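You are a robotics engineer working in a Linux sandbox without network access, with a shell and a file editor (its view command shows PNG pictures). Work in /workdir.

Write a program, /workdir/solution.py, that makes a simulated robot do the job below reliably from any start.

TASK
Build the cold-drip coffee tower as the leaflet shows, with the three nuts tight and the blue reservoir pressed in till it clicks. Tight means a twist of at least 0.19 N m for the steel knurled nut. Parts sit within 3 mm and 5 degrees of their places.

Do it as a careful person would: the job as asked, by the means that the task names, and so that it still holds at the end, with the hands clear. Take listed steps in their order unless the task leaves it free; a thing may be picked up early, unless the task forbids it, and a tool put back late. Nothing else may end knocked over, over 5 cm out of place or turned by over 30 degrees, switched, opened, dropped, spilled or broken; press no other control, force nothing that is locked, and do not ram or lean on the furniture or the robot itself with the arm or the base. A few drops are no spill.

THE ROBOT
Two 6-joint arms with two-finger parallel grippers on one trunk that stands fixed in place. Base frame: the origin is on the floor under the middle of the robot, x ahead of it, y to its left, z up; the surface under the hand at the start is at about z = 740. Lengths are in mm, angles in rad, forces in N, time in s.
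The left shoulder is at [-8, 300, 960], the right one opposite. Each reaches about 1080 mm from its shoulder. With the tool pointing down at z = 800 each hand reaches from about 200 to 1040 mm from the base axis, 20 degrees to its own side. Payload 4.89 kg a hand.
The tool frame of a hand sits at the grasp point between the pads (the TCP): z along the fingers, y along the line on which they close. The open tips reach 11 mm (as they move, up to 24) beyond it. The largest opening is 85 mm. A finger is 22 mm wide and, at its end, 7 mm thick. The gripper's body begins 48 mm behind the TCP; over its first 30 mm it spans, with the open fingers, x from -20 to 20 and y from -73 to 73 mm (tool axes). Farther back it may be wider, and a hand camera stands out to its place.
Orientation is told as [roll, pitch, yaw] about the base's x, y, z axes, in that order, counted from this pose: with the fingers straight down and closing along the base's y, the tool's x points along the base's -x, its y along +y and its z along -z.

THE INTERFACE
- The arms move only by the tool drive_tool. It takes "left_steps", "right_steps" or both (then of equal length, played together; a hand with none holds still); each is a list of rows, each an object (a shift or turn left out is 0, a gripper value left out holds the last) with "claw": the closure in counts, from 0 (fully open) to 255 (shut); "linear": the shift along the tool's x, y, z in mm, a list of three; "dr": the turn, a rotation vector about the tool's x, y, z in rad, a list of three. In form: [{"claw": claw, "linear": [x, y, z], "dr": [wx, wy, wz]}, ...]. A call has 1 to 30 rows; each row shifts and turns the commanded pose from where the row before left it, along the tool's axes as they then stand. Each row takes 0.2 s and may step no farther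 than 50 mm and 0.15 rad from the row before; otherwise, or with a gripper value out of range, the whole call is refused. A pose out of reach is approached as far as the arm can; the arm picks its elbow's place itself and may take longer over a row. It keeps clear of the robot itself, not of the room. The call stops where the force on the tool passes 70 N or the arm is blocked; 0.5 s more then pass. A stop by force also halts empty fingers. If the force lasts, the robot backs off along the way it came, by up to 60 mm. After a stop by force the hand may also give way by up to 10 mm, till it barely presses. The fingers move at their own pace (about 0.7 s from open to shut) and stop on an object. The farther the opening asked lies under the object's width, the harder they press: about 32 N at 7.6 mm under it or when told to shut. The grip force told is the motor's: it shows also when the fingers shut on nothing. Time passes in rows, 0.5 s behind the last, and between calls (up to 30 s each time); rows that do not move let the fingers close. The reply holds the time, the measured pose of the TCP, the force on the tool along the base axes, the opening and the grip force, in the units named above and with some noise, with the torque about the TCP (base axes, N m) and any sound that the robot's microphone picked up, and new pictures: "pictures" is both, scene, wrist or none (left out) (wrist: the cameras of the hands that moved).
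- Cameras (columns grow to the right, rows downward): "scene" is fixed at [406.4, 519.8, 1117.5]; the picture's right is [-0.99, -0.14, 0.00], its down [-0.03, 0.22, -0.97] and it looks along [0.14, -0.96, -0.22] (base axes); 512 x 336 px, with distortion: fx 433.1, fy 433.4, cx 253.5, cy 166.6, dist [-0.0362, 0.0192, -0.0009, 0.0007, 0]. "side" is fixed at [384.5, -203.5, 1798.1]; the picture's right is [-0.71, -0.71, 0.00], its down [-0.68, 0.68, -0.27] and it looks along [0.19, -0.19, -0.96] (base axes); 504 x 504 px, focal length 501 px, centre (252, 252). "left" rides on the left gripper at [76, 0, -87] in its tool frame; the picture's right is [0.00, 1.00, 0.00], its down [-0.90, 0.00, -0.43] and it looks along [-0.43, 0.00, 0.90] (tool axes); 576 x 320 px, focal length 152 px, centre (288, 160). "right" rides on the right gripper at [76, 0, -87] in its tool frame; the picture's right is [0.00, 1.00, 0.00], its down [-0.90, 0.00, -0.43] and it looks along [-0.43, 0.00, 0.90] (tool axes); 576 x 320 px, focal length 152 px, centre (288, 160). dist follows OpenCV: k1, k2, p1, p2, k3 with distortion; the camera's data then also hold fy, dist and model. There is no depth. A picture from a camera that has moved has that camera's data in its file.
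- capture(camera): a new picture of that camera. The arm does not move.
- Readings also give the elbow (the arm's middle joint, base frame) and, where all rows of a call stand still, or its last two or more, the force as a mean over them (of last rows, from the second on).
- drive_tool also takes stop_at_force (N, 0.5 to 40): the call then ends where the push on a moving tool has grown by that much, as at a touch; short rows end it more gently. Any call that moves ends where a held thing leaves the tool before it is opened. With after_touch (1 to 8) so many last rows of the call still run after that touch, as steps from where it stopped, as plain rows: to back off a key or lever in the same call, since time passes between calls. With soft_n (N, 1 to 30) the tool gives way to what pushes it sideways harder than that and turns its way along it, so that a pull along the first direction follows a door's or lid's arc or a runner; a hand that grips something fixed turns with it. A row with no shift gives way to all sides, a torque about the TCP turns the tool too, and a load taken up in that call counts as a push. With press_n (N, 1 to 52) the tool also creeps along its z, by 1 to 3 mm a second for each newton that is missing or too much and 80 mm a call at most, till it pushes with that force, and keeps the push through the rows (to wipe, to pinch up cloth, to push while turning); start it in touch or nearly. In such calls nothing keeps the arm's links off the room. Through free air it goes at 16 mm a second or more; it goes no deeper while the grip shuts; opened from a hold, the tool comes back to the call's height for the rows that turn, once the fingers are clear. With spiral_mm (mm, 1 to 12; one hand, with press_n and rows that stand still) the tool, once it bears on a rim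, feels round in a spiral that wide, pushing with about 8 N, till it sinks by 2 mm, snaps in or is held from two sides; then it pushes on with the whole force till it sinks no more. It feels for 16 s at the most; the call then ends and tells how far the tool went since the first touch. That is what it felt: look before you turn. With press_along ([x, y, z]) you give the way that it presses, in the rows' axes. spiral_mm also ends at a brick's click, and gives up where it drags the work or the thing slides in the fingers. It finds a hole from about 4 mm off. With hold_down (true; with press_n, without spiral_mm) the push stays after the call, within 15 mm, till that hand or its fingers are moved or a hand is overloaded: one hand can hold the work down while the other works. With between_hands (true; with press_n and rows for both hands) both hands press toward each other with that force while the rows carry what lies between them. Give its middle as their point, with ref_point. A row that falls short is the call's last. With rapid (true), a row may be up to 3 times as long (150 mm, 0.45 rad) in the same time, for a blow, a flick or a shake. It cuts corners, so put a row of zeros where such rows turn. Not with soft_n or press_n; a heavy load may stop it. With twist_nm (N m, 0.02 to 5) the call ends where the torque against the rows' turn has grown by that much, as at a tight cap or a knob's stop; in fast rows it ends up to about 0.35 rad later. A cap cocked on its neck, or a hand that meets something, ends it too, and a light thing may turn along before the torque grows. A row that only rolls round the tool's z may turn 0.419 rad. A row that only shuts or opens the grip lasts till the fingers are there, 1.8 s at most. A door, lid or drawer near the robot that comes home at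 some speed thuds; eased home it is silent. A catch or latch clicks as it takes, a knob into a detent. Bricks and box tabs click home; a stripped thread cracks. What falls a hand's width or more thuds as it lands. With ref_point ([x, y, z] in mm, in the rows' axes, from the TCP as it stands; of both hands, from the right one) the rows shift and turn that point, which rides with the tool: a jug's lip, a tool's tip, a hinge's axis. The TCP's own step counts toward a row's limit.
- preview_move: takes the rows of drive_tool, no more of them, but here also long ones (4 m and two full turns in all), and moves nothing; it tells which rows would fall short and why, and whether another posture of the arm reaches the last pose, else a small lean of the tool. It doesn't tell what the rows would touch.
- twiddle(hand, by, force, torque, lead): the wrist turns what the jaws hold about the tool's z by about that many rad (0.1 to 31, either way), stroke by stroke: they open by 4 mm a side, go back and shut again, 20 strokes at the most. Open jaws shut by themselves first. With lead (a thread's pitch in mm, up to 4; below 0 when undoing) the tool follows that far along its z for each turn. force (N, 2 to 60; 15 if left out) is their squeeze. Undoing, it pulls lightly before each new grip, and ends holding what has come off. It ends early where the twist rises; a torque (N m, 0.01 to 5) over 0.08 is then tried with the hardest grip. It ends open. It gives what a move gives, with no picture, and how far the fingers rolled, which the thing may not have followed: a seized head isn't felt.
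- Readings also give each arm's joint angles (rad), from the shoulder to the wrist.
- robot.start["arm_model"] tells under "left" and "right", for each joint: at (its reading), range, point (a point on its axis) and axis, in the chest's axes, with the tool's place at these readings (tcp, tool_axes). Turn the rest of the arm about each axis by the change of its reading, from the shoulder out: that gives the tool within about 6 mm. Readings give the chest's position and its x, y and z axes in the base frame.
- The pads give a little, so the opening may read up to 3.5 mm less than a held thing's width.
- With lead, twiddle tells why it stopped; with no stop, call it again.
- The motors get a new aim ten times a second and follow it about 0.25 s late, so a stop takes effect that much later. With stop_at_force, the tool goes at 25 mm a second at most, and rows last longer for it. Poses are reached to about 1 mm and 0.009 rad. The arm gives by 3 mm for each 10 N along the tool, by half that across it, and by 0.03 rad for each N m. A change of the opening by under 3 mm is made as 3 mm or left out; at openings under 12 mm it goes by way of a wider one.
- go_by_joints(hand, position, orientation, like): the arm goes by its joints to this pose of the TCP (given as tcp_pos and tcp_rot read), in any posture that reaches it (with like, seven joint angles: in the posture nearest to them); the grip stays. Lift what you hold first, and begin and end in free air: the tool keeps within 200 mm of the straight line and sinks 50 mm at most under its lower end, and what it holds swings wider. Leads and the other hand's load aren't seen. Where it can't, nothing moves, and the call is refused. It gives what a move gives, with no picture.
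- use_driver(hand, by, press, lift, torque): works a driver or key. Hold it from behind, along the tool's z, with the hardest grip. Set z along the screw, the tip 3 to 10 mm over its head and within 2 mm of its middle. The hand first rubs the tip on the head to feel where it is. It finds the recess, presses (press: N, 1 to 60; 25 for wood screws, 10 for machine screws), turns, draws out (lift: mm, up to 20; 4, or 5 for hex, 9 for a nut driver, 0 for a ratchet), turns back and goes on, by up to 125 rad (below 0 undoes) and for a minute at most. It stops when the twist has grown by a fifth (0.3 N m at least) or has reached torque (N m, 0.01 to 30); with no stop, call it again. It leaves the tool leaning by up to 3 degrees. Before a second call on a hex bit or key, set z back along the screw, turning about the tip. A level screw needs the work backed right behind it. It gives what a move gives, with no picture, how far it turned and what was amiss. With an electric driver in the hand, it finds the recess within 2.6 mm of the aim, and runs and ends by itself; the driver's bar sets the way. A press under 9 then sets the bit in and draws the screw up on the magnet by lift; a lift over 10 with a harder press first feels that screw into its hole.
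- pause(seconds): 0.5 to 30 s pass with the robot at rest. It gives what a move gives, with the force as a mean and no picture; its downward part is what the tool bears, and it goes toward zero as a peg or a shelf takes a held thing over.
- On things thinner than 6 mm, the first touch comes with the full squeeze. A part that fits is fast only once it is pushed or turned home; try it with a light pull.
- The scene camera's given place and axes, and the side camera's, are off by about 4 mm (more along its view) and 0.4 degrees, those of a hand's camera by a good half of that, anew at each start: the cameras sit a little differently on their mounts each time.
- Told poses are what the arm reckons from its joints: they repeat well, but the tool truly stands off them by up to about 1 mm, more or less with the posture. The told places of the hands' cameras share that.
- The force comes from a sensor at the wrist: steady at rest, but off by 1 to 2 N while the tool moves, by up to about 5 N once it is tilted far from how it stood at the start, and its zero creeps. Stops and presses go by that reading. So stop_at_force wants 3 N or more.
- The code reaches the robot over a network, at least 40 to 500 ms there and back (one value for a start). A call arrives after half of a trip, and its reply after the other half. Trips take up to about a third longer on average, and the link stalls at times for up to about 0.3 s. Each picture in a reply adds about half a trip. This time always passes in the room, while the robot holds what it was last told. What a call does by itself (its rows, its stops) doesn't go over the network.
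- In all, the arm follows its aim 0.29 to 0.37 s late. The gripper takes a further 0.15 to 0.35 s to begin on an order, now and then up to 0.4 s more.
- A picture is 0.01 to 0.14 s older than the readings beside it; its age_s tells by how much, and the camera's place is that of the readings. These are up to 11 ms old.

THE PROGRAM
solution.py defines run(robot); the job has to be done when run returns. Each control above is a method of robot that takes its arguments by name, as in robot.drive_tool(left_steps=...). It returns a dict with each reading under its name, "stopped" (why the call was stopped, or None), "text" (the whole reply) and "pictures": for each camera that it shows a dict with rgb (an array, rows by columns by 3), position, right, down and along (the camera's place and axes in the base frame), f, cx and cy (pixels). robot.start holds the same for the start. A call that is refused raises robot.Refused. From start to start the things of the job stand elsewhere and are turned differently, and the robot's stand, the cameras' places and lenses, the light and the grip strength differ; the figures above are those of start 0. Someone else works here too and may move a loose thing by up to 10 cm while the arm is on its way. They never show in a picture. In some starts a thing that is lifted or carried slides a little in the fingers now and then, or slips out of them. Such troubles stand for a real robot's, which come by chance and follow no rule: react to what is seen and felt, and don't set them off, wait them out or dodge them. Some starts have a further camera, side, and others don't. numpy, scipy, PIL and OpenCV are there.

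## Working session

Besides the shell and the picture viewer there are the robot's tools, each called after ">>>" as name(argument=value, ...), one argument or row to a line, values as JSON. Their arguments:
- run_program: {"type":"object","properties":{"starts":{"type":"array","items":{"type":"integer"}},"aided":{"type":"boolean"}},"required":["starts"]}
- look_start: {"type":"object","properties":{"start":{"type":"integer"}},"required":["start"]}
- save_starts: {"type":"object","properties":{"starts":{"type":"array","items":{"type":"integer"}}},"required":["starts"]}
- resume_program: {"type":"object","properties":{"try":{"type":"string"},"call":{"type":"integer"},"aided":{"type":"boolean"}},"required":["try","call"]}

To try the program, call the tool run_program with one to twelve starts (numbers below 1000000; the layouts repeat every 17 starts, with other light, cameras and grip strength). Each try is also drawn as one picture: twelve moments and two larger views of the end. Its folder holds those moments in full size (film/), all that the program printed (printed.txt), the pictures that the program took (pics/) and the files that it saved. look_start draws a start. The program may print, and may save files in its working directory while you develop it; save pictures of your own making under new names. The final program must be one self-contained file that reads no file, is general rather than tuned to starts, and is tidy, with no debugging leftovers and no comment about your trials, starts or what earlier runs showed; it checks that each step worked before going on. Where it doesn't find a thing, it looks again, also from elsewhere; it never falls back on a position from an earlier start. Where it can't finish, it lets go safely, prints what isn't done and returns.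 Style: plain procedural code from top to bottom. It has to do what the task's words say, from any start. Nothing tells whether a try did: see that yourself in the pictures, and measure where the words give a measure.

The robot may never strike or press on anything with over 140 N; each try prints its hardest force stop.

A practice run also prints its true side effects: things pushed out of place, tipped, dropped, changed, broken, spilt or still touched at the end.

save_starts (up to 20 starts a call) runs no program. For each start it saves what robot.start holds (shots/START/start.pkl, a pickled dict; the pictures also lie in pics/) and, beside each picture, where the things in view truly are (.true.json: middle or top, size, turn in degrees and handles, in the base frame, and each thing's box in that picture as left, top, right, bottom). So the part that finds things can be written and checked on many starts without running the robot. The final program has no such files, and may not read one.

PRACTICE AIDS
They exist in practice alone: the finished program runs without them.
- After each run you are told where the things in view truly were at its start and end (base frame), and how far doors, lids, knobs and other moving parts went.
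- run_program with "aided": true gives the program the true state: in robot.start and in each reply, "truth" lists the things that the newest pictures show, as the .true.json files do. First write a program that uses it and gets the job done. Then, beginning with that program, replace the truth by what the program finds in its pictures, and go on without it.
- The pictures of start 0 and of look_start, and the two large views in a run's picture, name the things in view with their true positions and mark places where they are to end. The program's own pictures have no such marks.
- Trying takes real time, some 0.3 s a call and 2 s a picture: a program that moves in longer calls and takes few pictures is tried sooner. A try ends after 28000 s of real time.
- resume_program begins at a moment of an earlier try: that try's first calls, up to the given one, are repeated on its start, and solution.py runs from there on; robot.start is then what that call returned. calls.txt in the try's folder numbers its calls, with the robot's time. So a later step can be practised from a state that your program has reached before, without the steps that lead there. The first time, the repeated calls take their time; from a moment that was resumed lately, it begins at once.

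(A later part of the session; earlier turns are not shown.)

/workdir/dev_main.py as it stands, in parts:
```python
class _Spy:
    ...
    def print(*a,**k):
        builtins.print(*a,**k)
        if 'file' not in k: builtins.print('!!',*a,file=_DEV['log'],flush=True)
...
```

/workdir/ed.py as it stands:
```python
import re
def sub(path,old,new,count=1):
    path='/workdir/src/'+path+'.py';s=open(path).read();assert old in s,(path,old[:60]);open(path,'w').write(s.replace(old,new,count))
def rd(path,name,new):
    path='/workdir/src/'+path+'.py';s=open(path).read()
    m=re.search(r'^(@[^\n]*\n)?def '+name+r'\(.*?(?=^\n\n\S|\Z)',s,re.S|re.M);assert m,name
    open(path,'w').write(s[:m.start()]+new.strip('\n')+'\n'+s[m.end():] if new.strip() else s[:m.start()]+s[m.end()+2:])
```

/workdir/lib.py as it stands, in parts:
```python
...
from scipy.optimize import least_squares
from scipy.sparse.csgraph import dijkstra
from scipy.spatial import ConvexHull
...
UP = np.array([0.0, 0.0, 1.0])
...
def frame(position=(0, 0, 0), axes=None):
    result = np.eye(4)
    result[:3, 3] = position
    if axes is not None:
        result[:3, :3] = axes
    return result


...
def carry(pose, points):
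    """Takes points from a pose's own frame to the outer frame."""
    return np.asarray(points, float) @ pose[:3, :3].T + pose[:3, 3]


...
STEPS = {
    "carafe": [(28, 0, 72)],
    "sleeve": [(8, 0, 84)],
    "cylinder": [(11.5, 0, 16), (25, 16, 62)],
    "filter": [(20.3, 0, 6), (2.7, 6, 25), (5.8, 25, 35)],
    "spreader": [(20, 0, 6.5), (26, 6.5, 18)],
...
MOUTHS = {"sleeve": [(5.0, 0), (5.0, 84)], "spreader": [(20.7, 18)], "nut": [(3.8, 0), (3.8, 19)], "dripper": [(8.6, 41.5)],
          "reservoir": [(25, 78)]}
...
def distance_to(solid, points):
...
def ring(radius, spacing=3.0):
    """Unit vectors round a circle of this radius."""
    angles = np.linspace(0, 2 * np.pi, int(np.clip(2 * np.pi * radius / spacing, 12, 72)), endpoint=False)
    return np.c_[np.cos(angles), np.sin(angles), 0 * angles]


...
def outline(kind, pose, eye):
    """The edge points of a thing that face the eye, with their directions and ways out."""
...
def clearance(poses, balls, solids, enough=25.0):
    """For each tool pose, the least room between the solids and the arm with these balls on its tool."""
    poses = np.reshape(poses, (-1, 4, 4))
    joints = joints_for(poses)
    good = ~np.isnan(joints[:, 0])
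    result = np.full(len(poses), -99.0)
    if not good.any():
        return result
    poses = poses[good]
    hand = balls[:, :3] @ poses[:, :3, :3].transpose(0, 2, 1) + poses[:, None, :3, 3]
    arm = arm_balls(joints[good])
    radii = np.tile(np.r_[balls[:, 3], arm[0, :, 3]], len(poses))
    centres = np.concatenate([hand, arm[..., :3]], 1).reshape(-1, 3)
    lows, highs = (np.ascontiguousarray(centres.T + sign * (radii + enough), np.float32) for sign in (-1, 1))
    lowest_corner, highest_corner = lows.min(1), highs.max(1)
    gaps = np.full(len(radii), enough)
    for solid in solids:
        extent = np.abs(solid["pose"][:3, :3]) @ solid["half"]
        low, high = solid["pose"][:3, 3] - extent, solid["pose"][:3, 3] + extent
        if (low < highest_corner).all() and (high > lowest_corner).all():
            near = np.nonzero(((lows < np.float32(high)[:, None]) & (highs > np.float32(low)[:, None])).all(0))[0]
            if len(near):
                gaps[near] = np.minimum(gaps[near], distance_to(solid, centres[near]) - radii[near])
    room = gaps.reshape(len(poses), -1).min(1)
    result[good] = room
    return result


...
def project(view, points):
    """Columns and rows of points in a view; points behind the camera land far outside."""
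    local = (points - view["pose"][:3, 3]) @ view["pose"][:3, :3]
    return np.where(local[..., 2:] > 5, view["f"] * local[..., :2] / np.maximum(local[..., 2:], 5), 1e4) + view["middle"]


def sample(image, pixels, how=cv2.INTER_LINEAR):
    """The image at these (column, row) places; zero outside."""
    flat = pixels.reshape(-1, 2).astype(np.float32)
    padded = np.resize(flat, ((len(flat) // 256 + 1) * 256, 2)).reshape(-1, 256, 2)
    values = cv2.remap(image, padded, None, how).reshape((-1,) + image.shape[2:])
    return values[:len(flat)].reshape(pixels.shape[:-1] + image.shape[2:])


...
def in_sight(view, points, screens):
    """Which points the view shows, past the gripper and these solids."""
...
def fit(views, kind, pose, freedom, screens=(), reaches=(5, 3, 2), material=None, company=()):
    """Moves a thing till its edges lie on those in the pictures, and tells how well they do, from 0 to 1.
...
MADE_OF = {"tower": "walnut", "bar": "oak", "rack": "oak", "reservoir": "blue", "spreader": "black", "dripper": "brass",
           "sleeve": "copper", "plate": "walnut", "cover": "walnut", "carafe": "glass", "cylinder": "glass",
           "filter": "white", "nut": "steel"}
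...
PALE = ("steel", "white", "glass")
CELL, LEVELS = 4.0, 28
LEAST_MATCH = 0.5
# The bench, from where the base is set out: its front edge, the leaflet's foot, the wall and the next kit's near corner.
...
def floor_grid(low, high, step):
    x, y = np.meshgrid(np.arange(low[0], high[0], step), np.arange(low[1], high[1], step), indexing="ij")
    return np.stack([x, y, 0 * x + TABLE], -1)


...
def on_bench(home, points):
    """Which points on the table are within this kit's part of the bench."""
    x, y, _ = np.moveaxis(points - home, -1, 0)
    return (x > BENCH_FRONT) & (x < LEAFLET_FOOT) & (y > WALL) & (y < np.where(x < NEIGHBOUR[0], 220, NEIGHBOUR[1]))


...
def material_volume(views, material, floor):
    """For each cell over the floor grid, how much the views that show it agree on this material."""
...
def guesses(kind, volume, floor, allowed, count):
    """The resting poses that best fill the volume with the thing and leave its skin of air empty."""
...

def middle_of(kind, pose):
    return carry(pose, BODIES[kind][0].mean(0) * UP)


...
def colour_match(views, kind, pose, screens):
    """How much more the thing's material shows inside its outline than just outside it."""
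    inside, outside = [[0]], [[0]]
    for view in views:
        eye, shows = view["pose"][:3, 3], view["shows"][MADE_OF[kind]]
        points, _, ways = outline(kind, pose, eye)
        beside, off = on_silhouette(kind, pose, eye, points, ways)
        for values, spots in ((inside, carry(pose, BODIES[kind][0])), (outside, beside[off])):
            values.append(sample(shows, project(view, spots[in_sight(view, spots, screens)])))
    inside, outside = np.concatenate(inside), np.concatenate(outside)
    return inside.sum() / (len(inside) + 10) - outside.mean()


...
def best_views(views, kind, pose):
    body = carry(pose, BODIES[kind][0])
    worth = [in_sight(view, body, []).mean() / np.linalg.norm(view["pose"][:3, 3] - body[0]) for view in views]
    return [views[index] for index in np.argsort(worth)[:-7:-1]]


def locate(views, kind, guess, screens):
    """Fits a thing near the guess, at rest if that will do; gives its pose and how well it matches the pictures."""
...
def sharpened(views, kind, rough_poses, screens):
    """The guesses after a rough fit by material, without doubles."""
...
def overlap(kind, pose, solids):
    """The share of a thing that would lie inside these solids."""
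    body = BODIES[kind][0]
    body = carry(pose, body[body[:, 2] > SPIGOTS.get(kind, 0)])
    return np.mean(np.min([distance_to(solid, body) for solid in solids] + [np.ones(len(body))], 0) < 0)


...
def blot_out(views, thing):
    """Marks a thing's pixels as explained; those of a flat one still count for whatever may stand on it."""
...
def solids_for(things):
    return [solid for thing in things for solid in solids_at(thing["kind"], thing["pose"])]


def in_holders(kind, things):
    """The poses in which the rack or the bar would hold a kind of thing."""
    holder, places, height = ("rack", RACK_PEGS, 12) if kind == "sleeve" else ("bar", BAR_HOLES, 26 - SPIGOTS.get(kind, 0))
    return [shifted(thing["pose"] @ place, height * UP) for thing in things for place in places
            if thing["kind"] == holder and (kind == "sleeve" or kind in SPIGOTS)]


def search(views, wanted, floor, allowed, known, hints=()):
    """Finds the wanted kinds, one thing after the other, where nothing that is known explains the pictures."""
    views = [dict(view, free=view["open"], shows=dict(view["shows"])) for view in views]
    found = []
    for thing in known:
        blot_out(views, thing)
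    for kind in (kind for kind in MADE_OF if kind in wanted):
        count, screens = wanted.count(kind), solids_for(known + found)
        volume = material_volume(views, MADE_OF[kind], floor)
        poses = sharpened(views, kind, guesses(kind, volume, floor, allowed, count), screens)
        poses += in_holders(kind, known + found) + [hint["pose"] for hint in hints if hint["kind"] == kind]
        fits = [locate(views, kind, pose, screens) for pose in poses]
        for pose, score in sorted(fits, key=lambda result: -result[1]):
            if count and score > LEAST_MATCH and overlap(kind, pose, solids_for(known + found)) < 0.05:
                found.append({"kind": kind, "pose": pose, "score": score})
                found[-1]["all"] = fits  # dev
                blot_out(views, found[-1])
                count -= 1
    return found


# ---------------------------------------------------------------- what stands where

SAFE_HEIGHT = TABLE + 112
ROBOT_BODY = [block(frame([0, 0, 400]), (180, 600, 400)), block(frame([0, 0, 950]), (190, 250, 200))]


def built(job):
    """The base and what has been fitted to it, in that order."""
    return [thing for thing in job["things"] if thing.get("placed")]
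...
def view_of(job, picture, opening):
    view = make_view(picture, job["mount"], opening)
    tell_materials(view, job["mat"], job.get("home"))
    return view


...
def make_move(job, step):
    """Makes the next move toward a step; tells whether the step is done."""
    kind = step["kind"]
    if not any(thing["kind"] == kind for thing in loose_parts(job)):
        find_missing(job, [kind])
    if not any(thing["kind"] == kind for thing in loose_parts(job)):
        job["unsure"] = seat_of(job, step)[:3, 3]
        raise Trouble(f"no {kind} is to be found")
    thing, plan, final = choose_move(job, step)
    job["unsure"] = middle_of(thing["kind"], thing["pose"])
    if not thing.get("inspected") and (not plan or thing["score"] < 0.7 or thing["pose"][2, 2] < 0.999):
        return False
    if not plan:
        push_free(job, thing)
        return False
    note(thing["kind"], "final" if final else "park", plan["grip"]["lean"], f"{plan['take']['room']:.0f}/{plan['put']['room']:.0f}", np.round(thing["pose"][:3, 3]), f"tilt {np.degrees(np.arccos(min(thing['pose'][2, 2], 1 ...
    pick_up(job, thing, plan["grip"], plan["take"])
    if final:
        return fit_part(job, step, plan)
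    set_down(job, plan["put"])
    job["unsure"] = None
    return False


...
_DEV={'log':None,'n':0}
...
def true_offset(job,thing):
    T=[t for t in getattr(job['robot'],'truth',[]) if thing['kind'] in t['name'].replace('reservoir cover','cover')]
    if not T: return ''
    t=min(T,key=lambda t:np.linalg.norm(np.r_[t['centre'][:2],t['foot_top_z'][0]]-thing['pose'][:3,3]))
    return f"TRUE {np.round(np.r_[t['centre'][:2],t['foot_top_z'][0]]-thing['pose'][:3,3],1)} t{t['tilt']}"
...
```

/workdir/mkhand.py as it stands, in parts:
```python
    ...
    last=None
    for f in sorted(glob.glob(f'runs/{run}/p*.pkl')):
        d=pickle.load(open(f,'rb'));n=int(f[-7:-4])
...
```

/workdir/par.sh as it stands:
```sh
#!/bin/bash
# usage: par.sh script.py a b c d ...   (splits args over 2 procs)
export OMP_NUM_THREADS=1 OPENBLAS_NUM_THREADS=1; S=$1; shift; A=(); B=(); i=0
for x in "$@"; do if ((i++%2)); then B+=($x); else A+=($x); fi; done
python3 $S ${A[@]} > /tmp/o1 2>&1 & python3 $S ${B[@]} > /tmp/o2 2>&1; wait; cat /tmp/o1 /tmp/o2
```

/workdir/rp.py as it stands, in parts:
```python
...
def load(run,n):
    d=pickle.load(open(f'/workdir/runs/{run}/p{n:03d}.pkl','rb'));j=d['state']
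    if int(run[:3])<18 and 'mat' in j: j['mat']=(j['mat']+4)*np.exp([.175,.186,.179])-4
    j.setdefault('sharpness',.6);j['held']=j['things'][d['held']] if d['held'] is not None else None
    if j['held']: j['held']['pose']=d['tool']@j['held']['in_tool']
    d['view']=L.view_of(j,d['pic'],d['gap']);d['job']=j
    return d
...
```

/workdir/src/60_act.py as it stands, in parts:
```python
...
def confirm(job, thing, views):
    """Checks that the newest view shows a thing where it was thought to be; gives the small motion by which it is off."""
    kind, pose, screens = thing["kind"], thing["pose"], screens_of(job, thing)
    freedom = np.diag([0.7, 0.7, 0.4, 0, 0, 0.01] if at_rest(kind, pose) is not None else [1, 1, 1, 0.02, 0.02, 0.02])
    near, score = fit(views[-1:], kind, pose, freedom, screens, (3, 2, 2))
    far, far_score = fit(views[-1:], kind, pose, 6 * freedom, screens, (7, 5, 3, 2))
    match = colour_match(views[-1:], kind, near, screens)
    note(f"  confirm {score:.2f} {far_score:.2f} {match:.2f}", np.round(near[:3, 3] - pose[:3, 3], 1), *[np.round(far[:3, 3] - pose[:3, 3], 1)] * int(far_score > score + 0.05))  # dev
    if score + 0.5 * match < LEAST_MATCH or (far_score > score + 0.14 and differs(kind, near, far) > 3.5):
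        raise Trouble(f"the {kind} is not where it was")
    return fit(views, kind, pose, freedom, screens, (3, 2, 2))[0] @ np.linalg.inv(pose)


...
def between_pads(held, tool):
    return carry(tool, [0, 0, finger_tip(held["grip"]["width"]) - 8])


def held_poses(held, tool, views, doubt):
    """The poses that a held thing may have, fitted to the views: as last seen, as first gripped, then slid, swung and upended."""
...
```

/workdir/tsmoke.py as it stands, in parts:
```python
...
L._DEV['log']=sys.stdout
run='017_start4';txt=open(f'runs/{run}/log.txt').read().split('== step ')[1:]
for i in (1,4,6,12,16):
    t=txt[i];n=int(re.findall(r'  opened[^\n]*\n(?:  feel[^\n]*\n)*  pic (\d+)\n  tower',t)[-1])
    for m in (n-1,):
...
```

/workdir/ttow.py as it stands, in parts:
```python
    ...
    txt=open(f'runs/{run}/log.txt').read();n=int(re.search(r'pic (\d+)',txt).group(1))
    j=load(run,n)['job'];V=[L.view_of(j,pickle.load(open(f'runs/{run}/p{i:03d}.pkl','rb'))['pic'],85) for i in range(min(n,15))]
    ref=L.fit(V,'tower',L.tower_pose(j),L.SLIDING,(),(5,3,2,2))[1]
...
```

View /workdir/v/a.png

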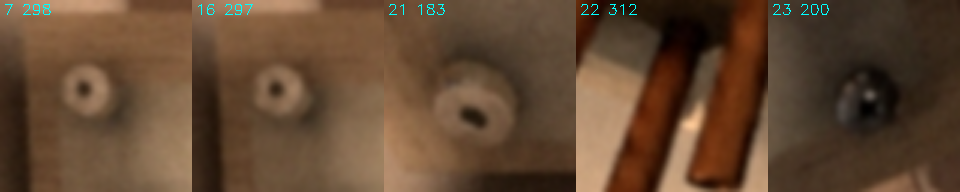

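```bash
cd /workdir && cat > t3.py <<'E'
from rp import *
run='018_start8';P=np.array([337,-636,740.])
for ns,n in ((range(12,21),21),(range(21,24),24),(range(168,177),177),(range(177,180),180)):
    j=load(run,n)['job'];V=[load(run,i)['view'] for i in ns];S=L.solids_for(j['things'])
    p,s=L.locate(V,'nut',L.frame(P),S);B=L.best_views(V,'nut',p)
    print(np.round(p[:3,3]),round(s,2),'edge %.2f col %.2f'%(L.fit(B,'nut',p,L.SLIDING,S)[1],L.colour_match(B,'nut',p,S)),[ (round(L.fit([v],'nut',p,L.SLIDING*.1,S)[1],2),round(L.colour_match([v],'nut',p,S),2)) for v in B])
    fl=L.floor_grid(j['home'][:2]+[-350,-400],j['home'][:2]+[276,220],4);VV=[dict(v,free=v['open'],shows=dict(v['shows'])) for v in V]
    for t in j['things']: L.blot_out(VV,t)
    G=L.guesses('nut',L.material_volume(VV,'steel',fl),fl,L.on_bench(j['home'],fl),1);print('  guesses',{tuple(np.round(L.middle_of('nut',g)[:2]/10).astype(int).tolist()) for g in G})
E
python3 t3.py | sed 's/np.float..(//g; s/)//g'
```

```text
[ 337. -636.  740.] 0.57 edge 0.56 col -0.10 [(0.64, -0.13, (0.52, -0.08, (0.0, 0.0, (0.0, 0.0, (0.0, 0.0, (0.0, 0.0]
  guesses {(47, -66, (46, -67, (41, -67, (47, -67, (42, -68, (48, -67, (42, -66, (41, -68, (32, -68}
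[ 337. -636.  740.] 0.56 edge 0.57 col -0.09 [(0.55, -0.11, (0.59, -0.17, (0.65, 0.03]
  guesses {(39, -62, (33, -67, (38, -61, (45, -64, (46, -64, (44, -65, (32, -67, (33, -68, (31, -68, (45, -66}
[ 337. -636.  740.] 0.54 edge 0.54 col -0.10 [(0.61, -0.14, (0.49, -0.07, (0.0, 0.0, (0.0, 0.0, (0.0, 0.0, (0.0, 0.0]
  guesses {(40, -67, (40, -68, (34, -62, (41, -68, (39, -68, (32, -68}
[ 336. -635.  740.] 0.52 edge 0.51 col -0.06 [(0.46, -0.1, (0.56, -0.25, (0.54, 0.12]
  guesses {(41, -67, (45, -64, (42, -68, (46, -64, (43, -67, (45, -65, (46, -65, (41, -68, (44, -66, (42, -67}
```

```bash
cd /workdir && python3 - <<'E'
from ed import *
sub('00_head','from scipy.sparse.csgraph','from scipy.signal import fftconvolve\nfrom scipy.sparse.csgraph')
sub('35_find','def middle_of(','''def rim_guesses(kind, views, floor, allowed, count):
    """The places where the widest rim of a standing thing shows best, whatever its colour."""
    radius, _, top = max(STEPS[kind])
    points, votes, voters = floor_grid(floor[0, 0], floor[-1, -1] + CELL, CELL / 2), 0, 0
    for view in views:
        pixels = project(view, points + top * UP)
        slope = np.dot(np.stack(np.gradient(np.log(sample(view["rgb"], pixels).mean(-1) + 20)), -1), [1, 1j])
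        weight = sample(view["free"], pixels, cv2.INTER_NEAREST) * (250 / np.linalg.norm(points - view["pose"][:3, 3], axis=-1)) ** 2
        votes, voters = votes + weight * slope ** 2 / (np.abs(slope) ** 2 + 0.03 ** 2), voters + weight
    spokes = np.add.outer(np.arange(-32, 33, CELL / 2), 1j * np.arange(-32, 33, CELL / 2))
    rings = [np.exp(-0.3 * (np.abs(spokes) - size) ** 2) for size in [radius] + [r for r, z in MOUTHS.get(kind, []) if z == top]]
    pattern = sum(ring / ring.sum() for ring in rings) * np.exp(-2j * np.angle(spokes))
    match = fftconvolve(votes / (voters + 0.7), pattern, "same").real * np.kron(allowed, np.ones((2, 2)))
    poses = []
    for _ in range(count + 3):
        x, y = np.unravel_index(np.argmax(match), match.shape)
        poses.append(frame(points[x, y]))
        _DEV.setdefault('rim',[]).append(match[x, y])  # dev
        match[max(x - 8, 0):x + 9, max(y - 8, 0):y + 9] = 0
    return poses


def middle_of(''')
E
./mk; cat > t4.py <<'E'
from rp import *
import re,time
for run in sys.argv[1:]:
    txt=open(f'runs/{run}/log.txt').read();n=int(re.search(r'pic (\d+)',txt).group(1))
    j=load(run,n)['job'];V=[L.view_of(j,pickle.load(open(f'runs/{run}/p{i:03d}.pkl','rb'))['pic'],85) for i in range(n)]
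    fl=L.floor_grid(j['home'][:2]+[-350,-400],j['home'][:2]+[276,220],4);o=''
    for k in ('carafe','cylinder','filter','nut'):
        VV=[dict(v,free=v['open'],shows=dict(v['shows'])) for v in V];order=list(L.MADE_OF);kn=[t for t in j['things'] if order.index(t['kind'])<order.index(k)]
        for t in kn: L.blot_out(VV,t)
        L._DEV['rim']=[];t0=time.time();G=L.rim_guesses(k,VV,fl,L.on_bench(j['home'],fl),3 if k=='nut' else 1);dt=time.time()-t0;o+=f' | {k[:3]}'
        for g,m in zip(G,L._DEV['rim']):
            e=min([np.linalg.norm(g[:2,3]-t['pose'][:2,3]) for t in j['things'] if t['kind']==k]);p,s=L.locate(VV,k,g,L.solids_for(kn));ov=L.overlap(k,p,L.solids_for(kn))>=.05
            o+=f" {m*100:.0f}{'*' if e<4 else 'o' if ov else ':'}{s*100:.0f}"
    print(run[9:],f"{j['sharpness']:.2f}",o,f'{dt:.1f}s',flush=True)
E
./par.sh t4.py $(ls runs | grep ^018)
```

```text
11 0.69  | car 30*89 18:13 16o29 15o28 | cyl 30*100 18o37 17:18 15:27 | fil 48*110 35o48 34o48 34:35 | nut 113*106 106*100 106*107 80o57 68o53 59o49 0.2s
15 0.61  | car 45*95 17o20 16:53 15o25 | cyl 39*93 20o30 16:22 16:19 | fil 45*96 38o49 36:27 34o49 | nut 111*91 111*98 102*77 67o49 65o51 63o5 0.2s
2 0.52  | car 36*85 16o17 15o25 14o19 | cyl 24*88 22:21 19o21 16:22 | fil 42*93 38o46 35o40 33o43 | nut 100*91 98*86 88*79 78o5 76o5 71o5 0.1s
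29 0.58  | car 36*82 15:56 15:24 14:21 | cyl 42*91 17o30 15:26 15o23 | fil 48*86 43:31 39o50 37o45 | nut 94*84 93*89 69o46 69o50 66*70 64o5 0.2s
4 0.69  | car 37*103 16o31 14o28 14o25 | cyl 24*98 17:26 15:32 15o33 | fil 48*105 37o49 34o54 33o52 | nut 111*106 107*100 101*105 77o50 62o47 62o48 0.2s
7 0.69  | car 45*104 16o27 16:23 14:27 | cyl 28*104 17o26 17o30 14:34 | fil 42*110 36o51 35:39 35o50 | nut 120*106 115*106 114*102 76o52 67o49 65o48 0.2s
13 0.69  | car 22*99 14:48 13:19 13o26 | cyl 38:99 14:16 14:44 14:28 | fil 57*109 36o53 34:35 33o46 | nut 112*103 107*101 86*83 68o51 63o54 61o41 0.1s
16 0.69  | car 27*101 15o29 14o30 13:29 | cyl 23*100 18o28 17:27 15o37 | fil 44*114 35o51 32o50 30:37 | nut 117*104 109*100 97*84 62o48 56o60 53o5 0.1s
26 0.53  | car 34*88 19o19 15:58 15:24 | cyl 33*87 19:19 18:36 16o19 | fil 42o46 39o43 39*85 37o42 | nut 102*86 98*86 77o43 74o5 74*69 71o39 0.1s
3 0.50  | car 34*86 17o18 16o48 16o18 | cyl 26*67 21o25 16:20 16:25 | fil 42o45 39*80 37:35 35o42 | nut 109*78 103*88 96*83 79o47 74o42 64o5 0.2s
6 0.57  | car 36*92 21:57 18o25 15o22 | cyl 49*90 19o22 16o22 15:20 | fil 44*86 40:39 40o46 40:37 | nut 108*90 86*87 70o5 66*67 65o46 62o48 0.1s
8 0.52  | car 35*83 17o26 16o22 15:27 | cyl 23:31 22*85 17o22 14o23 | fil 41o44 40o44 38:35 37*88 | nut 104*93 89:59 85*69 73o43 70o5 65o42 0.1s
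```

```bash
cd /workdir && python3 - <<'E'
from ed import *
sub('35_find','def rim_guesses(kind, views, floor, allowed, count):','def rim_guesses(kind, views, floor, allowed, count, solids):')
sub('35_find','''    poses = []
    for _ in range(count + 3):
        x, y = np.unravel_index(np.argmax(match), match.shape)
        poses.append(frame(points[x, y]))
        _DEV.setdefault('rim',[]).append(match[x, y])  # dev
''','''    for solid in solids:
        match *= distance_to(solid, points + 3 * UP) > radius / 2
    poses = []
    for _ in range(count + 2):
        x, y = np.unravel_index(np.argmax(match), match.shape)
        poses.append(frame(points[x, y]))
''')
sub('35_find','''    """How much more the thing's material shows inside its outline than just outside it."""''','''    """How much more the thing's material shows inside its outline than just outside it; a pale one may not show at all."""''')
sub('35_find','''    return inside.sum() / (len(inside) + 10) - outside.mean()
''','''    return max(inside.sum() / (len(inside) + 10) - outside.mean(), 0 if MADE_OF[kind] in PALE else -1)
''')
rd('35_find','search','''
def search(views, wanted, floor, allowed, known, hints=()):
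    """Finds the wanted kinds, one after the other, where nothing that is known explains the pictures; weak matches come last."""
    views = [dict(view, free=view["open"], shows=dict(view["shows"])) for view in views]
    found, candidates, wanted = [], [], list(wanted)

    def accept(least):
        for thing in sorted(candidates, key=lambda thing: -thing["score"]):
            if thing["kind"] in wanted and thing["score"] > least \\
                    and overlap(thing["kind"], thing["pose"], solids_for(known + found)) < 0.05:
                found.append(thing)
                wanted.remove(thing["kind"])
                blot_out(views, thing)

    for thing in known:
        blot_out(views, thing)
    for kind in [kind for kind in MADE_OF if kind in wanted]:
        count, screens = wanted.count(kind), solids_for(known + found)
        volume = material_volume(views, MADE_OF[kind], floor)
        poses = sharpened(views, kind, guesses(kind, volume, floor, allowed, count), screens)
        poses += rim_guesses(kind, views, floor, allowed, count, screens) if MADE_OF[kind] in PALE else []
        poses += in_holders(kind, known + found) + [hint["pose"] for hint in hints if hint["kind"] == kind]
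        for pose, score in (locate(views, kind, guess, screens) for guess in poses):
            candidates.append({"kind": kind, "pose": pose, "score": score})
        accept(GOOD_MATCH)
    accept(LEAST_MATCH)
    for thing in found: thing["all"] = [(c["pose"], c["score"]) for c in candidates if c["kind"] == thing["kind"]]  # dev
    return found
''')
sub('35_find','LEAST_MATCH = 0.5','LEAST_MATCH, GOOD_MATCH = 0.5, 0.7')
sub('60_act','if score + 0.5 * match < LEAST_MATCH or','if score + 0.5 * match < 0.72 * job["sharpness"] or')
sub('70_run','thing["score"] < 0.7 or','thing["score"] < GOOD_MATCH or')
E
./mk; time ./par.sh tfind.py $(seq 0 16) | sed 's/ sle [^;]*;//g; s/ e[0-9][0-9]*;/;/g'
```

```text
0 32s 21  res 1.05/0.99 t90 z12; nut 0.95/0.84; nut 0.69/0.84;
2 35s 21  res 0.96/0.95 t90 z0; spr 0.97/0.21; dri 1.06/0.98 t90 z0; nut 0.97/0.82; nut 0.80/0.82; nut 0.76/0.82;
4 33s 21  res 0.93/0.92 t147 z-0; nut 1.07/0.81;
6 31s 21  res 0.87/0.84 t85 z2; nut 0.94/0.78; nut 0.91/0.78; nut 0.72/0.78;
8 33s 21  rac 0.84/0.53; res 1.11/1.04 t90 z0; car 0.83/0.64; fil 0.83/0.38; nut 0.75/0.79; nut 0.65/0.79;
10 31s 21  res 1.09/1.09 t90 z0; nut 0.88/0.78; nut 0.85/0.78;
12 30s 21  res 1.21/1.13 t90 z0; car 0.85/0.64; nut 1.03/0.89; nut 0.85/0.89;
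14 33s 21  res 1.14/1.05 t90 z12; nut 1.04/0.85; nut 0.90/0.85; nut 0.82/0.85;
16 32s 21  res 1.12/0.78 t90 z0; nut 0.95/0.85; nut 0.85/0.85;
1 35s 21  res 1.17/1.09 t90 z12; nut 1.03/0.79;
3 35s 21  res 0.95/0.90 t69 z0; car 0.84/0.64; cyl 0.70/0.58; fil 0.77/0.42; nut 0.88/0.77; nut 0.86/0.77; nut 0.80/0.77;
5 34s 21  res 1.10/1.03 t90 z0; nut 0.98/0.84; nut 0.96/0.84; nut 0.86/0.84;
7 34s 21  res 1.18/1.08 t90 z0; nut 0.98/0.83;
9 33s 21  res 1.07/1.05 t90 z0; pla 1.19/0.41; pla 1.18/0.41; nut 0.96/0.74; nut 0.88/0.74; nut 0.85/0.74;
11 34s 21  res 1.03/0.87 t19 z8; nut 1.02/0.84; nut 0.96/0.84;
13 32s 21  res 1.16/1.07 t90 z0; nut 0.97/0.82; nut 0.89/0.82;
15 31s 21  res 1.03/0.72 t90 z0; nut 1.02/0.80; nut 0.95/0.80; nut 0.75/0.80;
real	4m59.544s
user	9m28.878s
sys	0m2.343s
```

```bash
cd /workdir && cat > summ.py <<'E'
import re,sys,glob
for run in sys.argv[1:]:
    txt=open(f'runs/{run}/log.txt').read().split('== step ');o=[re.search(r'sharpness (\S+)',txt[0]).group(1)]
    for t in txt[1:]:
        i=t.split()[0];f=[]
        p=len(re.findall('  poke',t));w=len(re.findall(r'down \S+T',t));ih=re.findall(r'-> #(\d+) \+(\S+) \[(.*?)\] a(\S+)',t);pics=len(re.findall('  pic ',t))
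        if p>2: f.append(f'pk{p}')
        if w>2: f.append(f'w{w}')
        for a,b,c,d in ih:
            n=sum(float(x)**2 for x in c.split())**.5
            if n>1.5 or float(d)>.03: f.append(f'ih#{a}:{n:.0f}/{d[1:]}+{b[1:]}')
        for m in re.findall(r'!! \w+: (.*)',t): f.append('!'+('slip' if 'left the tool' in m else ''.join(x[0] for x in m.split()[2:]) if m.startswith('the ') else m[:14]))
        if 'push ' in t: f.append('PUSH')
        s=re.findall(r'seat \[(.*?)\]',t)
        if s and i!='6' and abs(float(s[-1].split()[2]))>2: f.append('z'+s[-1].split()[2])
        if len(re.findall('  seen ',t))>1: f.append('relook')
        if f: o.append(f"{i}:"+','.join(f))
    print(run[4:].replace('start','s'),' '.join(o))
E
python3 summ.py $(ls runs | grep ^018) | cut -c1-700
```

```text
s11 0.69 0:!slip,!inwiw,!inwiw,!inwiw,!inwiw,!inwiw,!inwiw,!inwiw,!inwiw,!inwiw
s13 0.69 4:z2.4 8:w3 13:z-3.9 14:z-3.8
s15 0.61 4:w5,ih#16:2/.04+.09 5:pk4,w5,ih#15:3/.10+.01,z2.4 11:w7,z12. 12:z-2.3 13:!slip,z-2.3 14:!inbtf,z-2.8
s16 0.69 0:!inwiw 11:pk8 12:z-3. 13:z-2.6 14:z-3. 15:pk3
s2 0.52 2:pk5,w10,ih#15:6/.10+.09,ih#17:5/.08+.01,z27.9 3:!slip 7:!stowu,!stowu,!stowu,!stowu,!stowu,!stowu,!stowu,!stowu,!stowu
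s26 0.53 1:pk3 2:pk3 8:w3 9:!slip 10:ih#3:5/.01+.01,z-5.1 11:ih#3:6/.00+.23,z-5.5 12:!inwiw,z-2.8 13:!slip,!inwiw,z-2.7 14:!slip,!slip,z-3.6
s29 0.58 2:pk3 8:pk3 12:z-2.1 13:z-3.2 14:z-3.5 15:pk3 16:z2.1
s3 0.5 1:pk5 3:pk7,w6 4:ih#15:2/.06+.02,ih#15:3/.06+.17,z-2.3 7:!stowu 9:pk3 10:pk3 12:z-3.6 13:z-3.8
s4 0.69 10:ih#3:4/.01+.02,z-3.7 12:z-3.4 14:z-3.9 15:pk3
s6 0.57 2:pk3 3:pk3 7:ih#17:0/.04+.02 8:ih#3:4/.01+.00,ih#1:4/.01+.02 11:ih#22:28/.01+.29 12:z-3. 13:z2.1 15:ih#15:2/.04+.00
s7 0.69 5:ih#15:3/.09+.00,z2.2 11:w5,ih#14:4/.09+.03 12:ih#3:4/.00+.02,!dnsd,!slip 13:z-3.7 14:!stowu,!cgatn,!cgatn,!cgatn,!cgatn,!cgatn,!cgatn,!cgatn
s8 0.52 1:pk3 3:pk3 4:ih#15:2/.05+.01,!slip 7:!slip 8:ih#3:4/.01+.00,z-4.6 10:w3 12:z-3. 13:z-2.7 14:!no nut is to b,!no nut is to b,!no nut is to b,!no nut is to b,!no nut is to b,relook
```

```bash
cd /workdir && ./lg 018_start15 11 11 1500; ./lg 018_start15 5 5 1300;  ./lg 018_start2 2 2 1500; ./lg 018_start26 11 11 1000; ./lg 018_start7 11 11 1000
```

```text
# 11 call 438 p85 p86 p87; tw .61 [-.1 .8 -.5] [0 .001 -.008];plate final 0 10/10 [920 -381 740] tilt 0 t=1081 p88; cf .75 .76 .78 [.3 0 -.1] p89; cf .70 .70 .75 [.2 -.3 -.1]; grip gap 28.1 of 28.0 [-1.43 .53 -.84] p90; ih .83 [0 -.1 -.4] p91; ih .70 [-.1 0 -.1]; tw .64 [-.5 -.4 -0] [0 .002 .004] p92; ih .66 [-.1 .1 0]; tw .60 [-.3 -.2 -.1] [-.001 .003 .001];[0 0 -5.3];d11.8T;d12.4T;d12.3T;d12.2T [-.7 -.9];d12.1T;d12.2T;d12.0T [-.2 -1.6]; seat [-.2 -.1 12]; opened 33.8 [-1.12 -.34 -1.4] p93; tw .55 [0 .5 -.1] [.004 .002 .003]; tw .49 [-.2 .1 0] [.002 .002 0]; seen .83 rest .80 [.4 .5 -.8] 1.2; seated TRUE [-6.3 -13.3 0] t0;


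# 5 call 227;cylinder final 0 10/10 [858 -330 740] tilt 0 t=569 p45; cf .43 .44 .84 [0 .3 -0] p46; cf .52 .52 .86 [-.1 .6 -.1]; grip gap 49.7 of 50 [.59 .45 -.28] p47; ih .51 [0 0 -.7] -> #15 +.01 [3.1 0 0] a0.10 p48; ih .58 [0 0 0]; tw .63 [.8 .1 -0] [-.001 0 -.001]; receiver .60 [-.2 -.2 0] p49; ih .64 [0 0 -0]; tw .61 [.1 -.3 -.3] [-.002 0 0]; receiver .60 [-.3 -.3 -.2];[1 -.3 -3.2];[.3 -.1 -2.3];[-1.5 .3 -.6];[2.1 .6 -5.6];d3.7;d2.5T [.3 -.9];d2.7T;d2.5T;d2.6T [-.1 -1.2];d2.4T; seat [1.6 .6 2.4]; opened 56.5 [-.88 .82 .42] p50; tw .61 [-.2 .3 -1.1] [-.001 .001 0]; tw .56 [-.2 .3 -1.1] [-.001 .001 .001]; seen .84 rest .73 [-.3 .7 -0] .8; seated TRUE [.3 -.2 0] t0;


# 2 call 90;sleeve final 38 10/8 [471 -501 752] tilt 0 t=199 p24; cf .45 .54 .74 [-.3 -.4 0] [1.2 -1.9 -1.3] p25; cf .53 .54 .66 [.5 .6 -0]; grip gap 14.8 of 16 [.49 .08 -2.43] p26; ih .69 [-.3 .4 -.4] -> #15 +.09 [4.5 -4.6 -.4] a0.10 p27; ih .99 [0 .1 -0]; tw .55 [-.1 -.4 -.6] [0 -.001 .001] p28; ih 1.03 [-.1 .1 -0]; tw .54 [-.4 0 -1] [.001 .002 .001];[.4 .4 .5];[-.5 -.1 .5];[2.1 -.1 .4];[-2.1 -.1 .6] p29; ih .98 [0 0 -0] -> #17 +.01 [-5.1 0 .1] a0.08;[1 -.8 -6.2];d179.5T [-1.6 .1];d177.2T [.4 -1.2];d173.3T;d173.2T [-.4 -1.2];d169.9T [-.8 -.2];d161.9;d136.9;d111.7;d87.2;d62.1;d37.2;d28.3T;d28.2T;d28.5T;d28.4T [-2.8 -.9];d27.9T; seat [-3.5 -.5 27.9]; opened 22.0 [1.86 1.24 -2.12] p30; tw .53 [-.5 0 -0] [0 .002 -.003]; tw .54 [-.4 0 -0] [0 .002 -.004]; seen .96 rest .83 [-1.1 .3 .1] 1.3; seated TRUE [.2 -.9 0] t0;


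# 11 call 433 p92 p93 p94; tw .49 [.4 .1 -.5] [-.003 0 .007];plate final -30 8/10 [682 -190 740] tilt 0 t=876 p95; cf .66 .66 .76 [.1 .8 -.1] p96; cf .64 .64 .74 [.1 .5 .1]; grip gap 28.1 of 28.0 [.92 -.84 .31] p97; ih .81 [.1 -.3 .5] p98; ih .29 [-.1 0 -0] -> #3 +.23 [-.1 -.2 -5.8] a0.00; tw .61 [0 -.1 .3] [-.001 .001 -.004] p99; ih .73 [0 0 -.1]; tw .61 [0 -.2 .3] [-.001 .001 -0];[0 -.4 -5.8];d4.1;d-5.5; seat [-.1 .2 -5.5]; opened 33.5 [-.4 -.41 1.87] p100; tw .55 [.4 .7 -.4] [0 0 .003]; tw .32 [.4 .4 -.8] [0 .001 .004]; seen .77 rest .76 [0 .2 -.3] .9; seated TRUE [-7.2 11.8 0] t0;


# 11 call 376 p85 p86 p87; tw .58 [-.2 .2 -.4] [-.003 .003 -.007];plate final -15 10/10 [784 -301 740] tilt 0 t=753 p88; cf .76 .77 .78 [.2 .8 0] p89; cf .67 .68 .76 [.1 .8 .1]; grip gap 28.0 of 28.0 [-.57 .45 .99] p90; ih .87 [-.1 .1 .1] p91; ih .74 [.2 0 -0] -> #14 +.03 [.6 0 -3.9] a0.09; tw .70 [.6 -.5 .7] [-.001 .003 .008] p92; ih .88 [0 0 0]; tw .70 [-.1 0 .7] [-.001 .003 .002];[-.9 .4 1.3];[.6 0 -4.8];d12.9T;d13.0T;d12.8T;d12.9T;d3.5;d.5T; seat [-1.2 .1 .5]; opened 34.0 [-.49 .6 .92] p93; tw .74 [-.6 .1 -.5] [0 .001 -.003]; tw .25 [-.8 .2 -.3] [0 0 -.006]; seen 1.06 rest 1.05 [.1 0 -.6] .7; seated TRUE [13.9 .1 0] t0;
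```

```bash
cd /workdir && cat > t5.py <<'E'
from rp import *
for a in sys.argv[1:]:
    s,ns=a.split(':');o=''
    for n in map(int,ns.split(',')):
        d=load(f'{RUN}_start{s}' if (RUN:=__import__('os').environ.get('R','018')) else 0,n);h=d['job']['held'];k=h['kind'];pose=d['tool']@h['in_tool']
        T=[t for t in d['truth'] if k in t['name'].replace('reservoir cover','cover')];c=L.carry(pose,[0,0,(L.STEPS[k][-1][2] if k in L.STEPS else 12)/2])
        t=min(T,key=lambda t:np.linalg.norm(np.array(t['centre'])-c));off=np.array(t['centre'])-c
        o+=f" p{n} off{np.round(off if k!='plate' else off[2:],1)} tilt {np.degrees(np.arccos(min(1,pose[2,2]))):.1f}/{t['tilt']}"
    print(s,k,o)
E
python3 t5.py 26:97,98,99 15:47,48,49 2:26,27,28,29 7:90,91,92; for x in "26 10" "4 10" "8 8" "3 4" "7 5"; do set -- $x; ./lg 018_start$1 $2 $2 2000 | grep -o 'p[0-9]*; ih [^;]*;' | tr '\n' ' '; echo; done
```

```text
26 plate  p97 off[0.3] tilt 0.1/0 p98 off[-6.7] tilt 0.2/7 p99 off[-0.4] tilt 0.2/7
15 cylinder  p47 off[ 1.2 -0.6 -0.3] tilt 0.1/0 p48 off[ 0.5 -0.6 -0.2] tilt 0.2/6 p49 off[ 1.5 -0.7  0.2] tilt 0.2/6
2 sleeve  p26 off[-0.6  0.7 -0.3] tilt 0.2/0 p27 off[-2.7 -0.6  1.4] tilt 0.1/5 p28 off[-3.3 -0.2  2. ] tilt 0.2/5 p29 off[-3.3  0.3  1.5] tilt 0.3/5
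7 plate  p90 off[-0.2] tilt 0.6/0 p91 off[-3.7] tilt 0.2/5 p92 off[-1.2] tilt 0.1/1
p88; ih .77 [0 0 0] -> #3 +.01 [.5 -.2 -4.5] a0.01 p89; p90; ih .73 [0 0 0]; 
p85; ih .73 [0 0 -.1] -> #3 +.02 [-.1 0 -3.7] a0.01 p86; p87; ih .94 [0 0 0]; 
p127; ih .87 [.5 -.4 -.1] -> #3 +.00 [.7 -.7 -3.5] a0.01 p128; p129; ih .90 [.1 .1 -0]; 
p43; ih .64 [.1 .2 .3] -> #15 +.02 [.1 .1 1.8] a0.06 p44; p45; ih .50 [-.1 -.1 -0]; p46; ih .16 [.1 0 0] -> #15 +.17 [.6 1.3 2.5] a0.06; 
p47; ih .57 [-.1 0 -.5] p48; p49; ih .60 [0 0 -.1] -> #15 +.00 [2.8 0 -0] a0.09; 
```

```bash
cd /workdir && cat > th3.py <<'E'
# real in-hand cases: hypotheses from the pose as first gripped, with the truth
from rp import *
import glob,os
for run in sys.argv[1:]:
    out=[];first=None;cnt=0
    for f in sorted(glob.glob(f'runs/{run}/p*.pkl')):
        n=int(f[-7:-4]);d=pickle.load(open(f,'rb'))
        if d['held'] is None or not d['truth']: first=None;continue
        d=load(run,n);j=d['job'];h=j['held'];k=h['kind'];T=d['tool']
        if first is None: first=h['in_tool'];cnt=0;up=abs((T@first)[2,2])>.995
        cnt+=1
        if cnt>3: continue
        c=lambda p:L.carry(p,[0,0,(L.STEPS[k][-1][2] if k in L.STEPS else 12)/2])
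        TT=[t for t in d['truth'] if k in t['name'].replace('reservoir cover','cover')]
        if not TT: continue
        t=min(TT,key=lambda t:np.linalg.norm(np.array(t['centre'])-c(T@first)))
        if np.linalg.norm(np.array(t['centre'])-c(T@first))>45: continue
        v=dict(d['view'],pose=T@j['mount']);F=[]
        for p,s in L.held_poses(dict(h,in_tool=first,gripped=first),T,[v],1.0):
            N=L.in_sight(v,L.outline(k,p,v['pose'][:3,3])[0],[]).sum();off=np.array(t['centre'])-c(p);tilt=np.degrees(np.arccos(min(1,p[2,2])));dt=abs(tilt-t['tilt'])
            if k=='sleeve': dt=min(dt,abs(180-tilt-t['tilt']))
            F.append(dict(p=p,s=s,c=L.colour_match([v],k,p,[]),N=N,e=abs(off[2]) if k=='plate' else np.linalg.norm(off),dt=dt))
        out.append(dict(run=run,n=n,cnt=cnt,kind=k,lean=h['grip']['lean'],up=up,pads=L.between_pads(h,T),F=F,sharp=j['sharpness']))
    pickle.dump(out,open(f'data/hand_{run}.pkl','wb'))
E
time ./par.sh th3.py $(ls runs | grep -E '^01[678]')
```

```text
real	2m17.933s
user	3m57.813s
sys	0m7.483s
```

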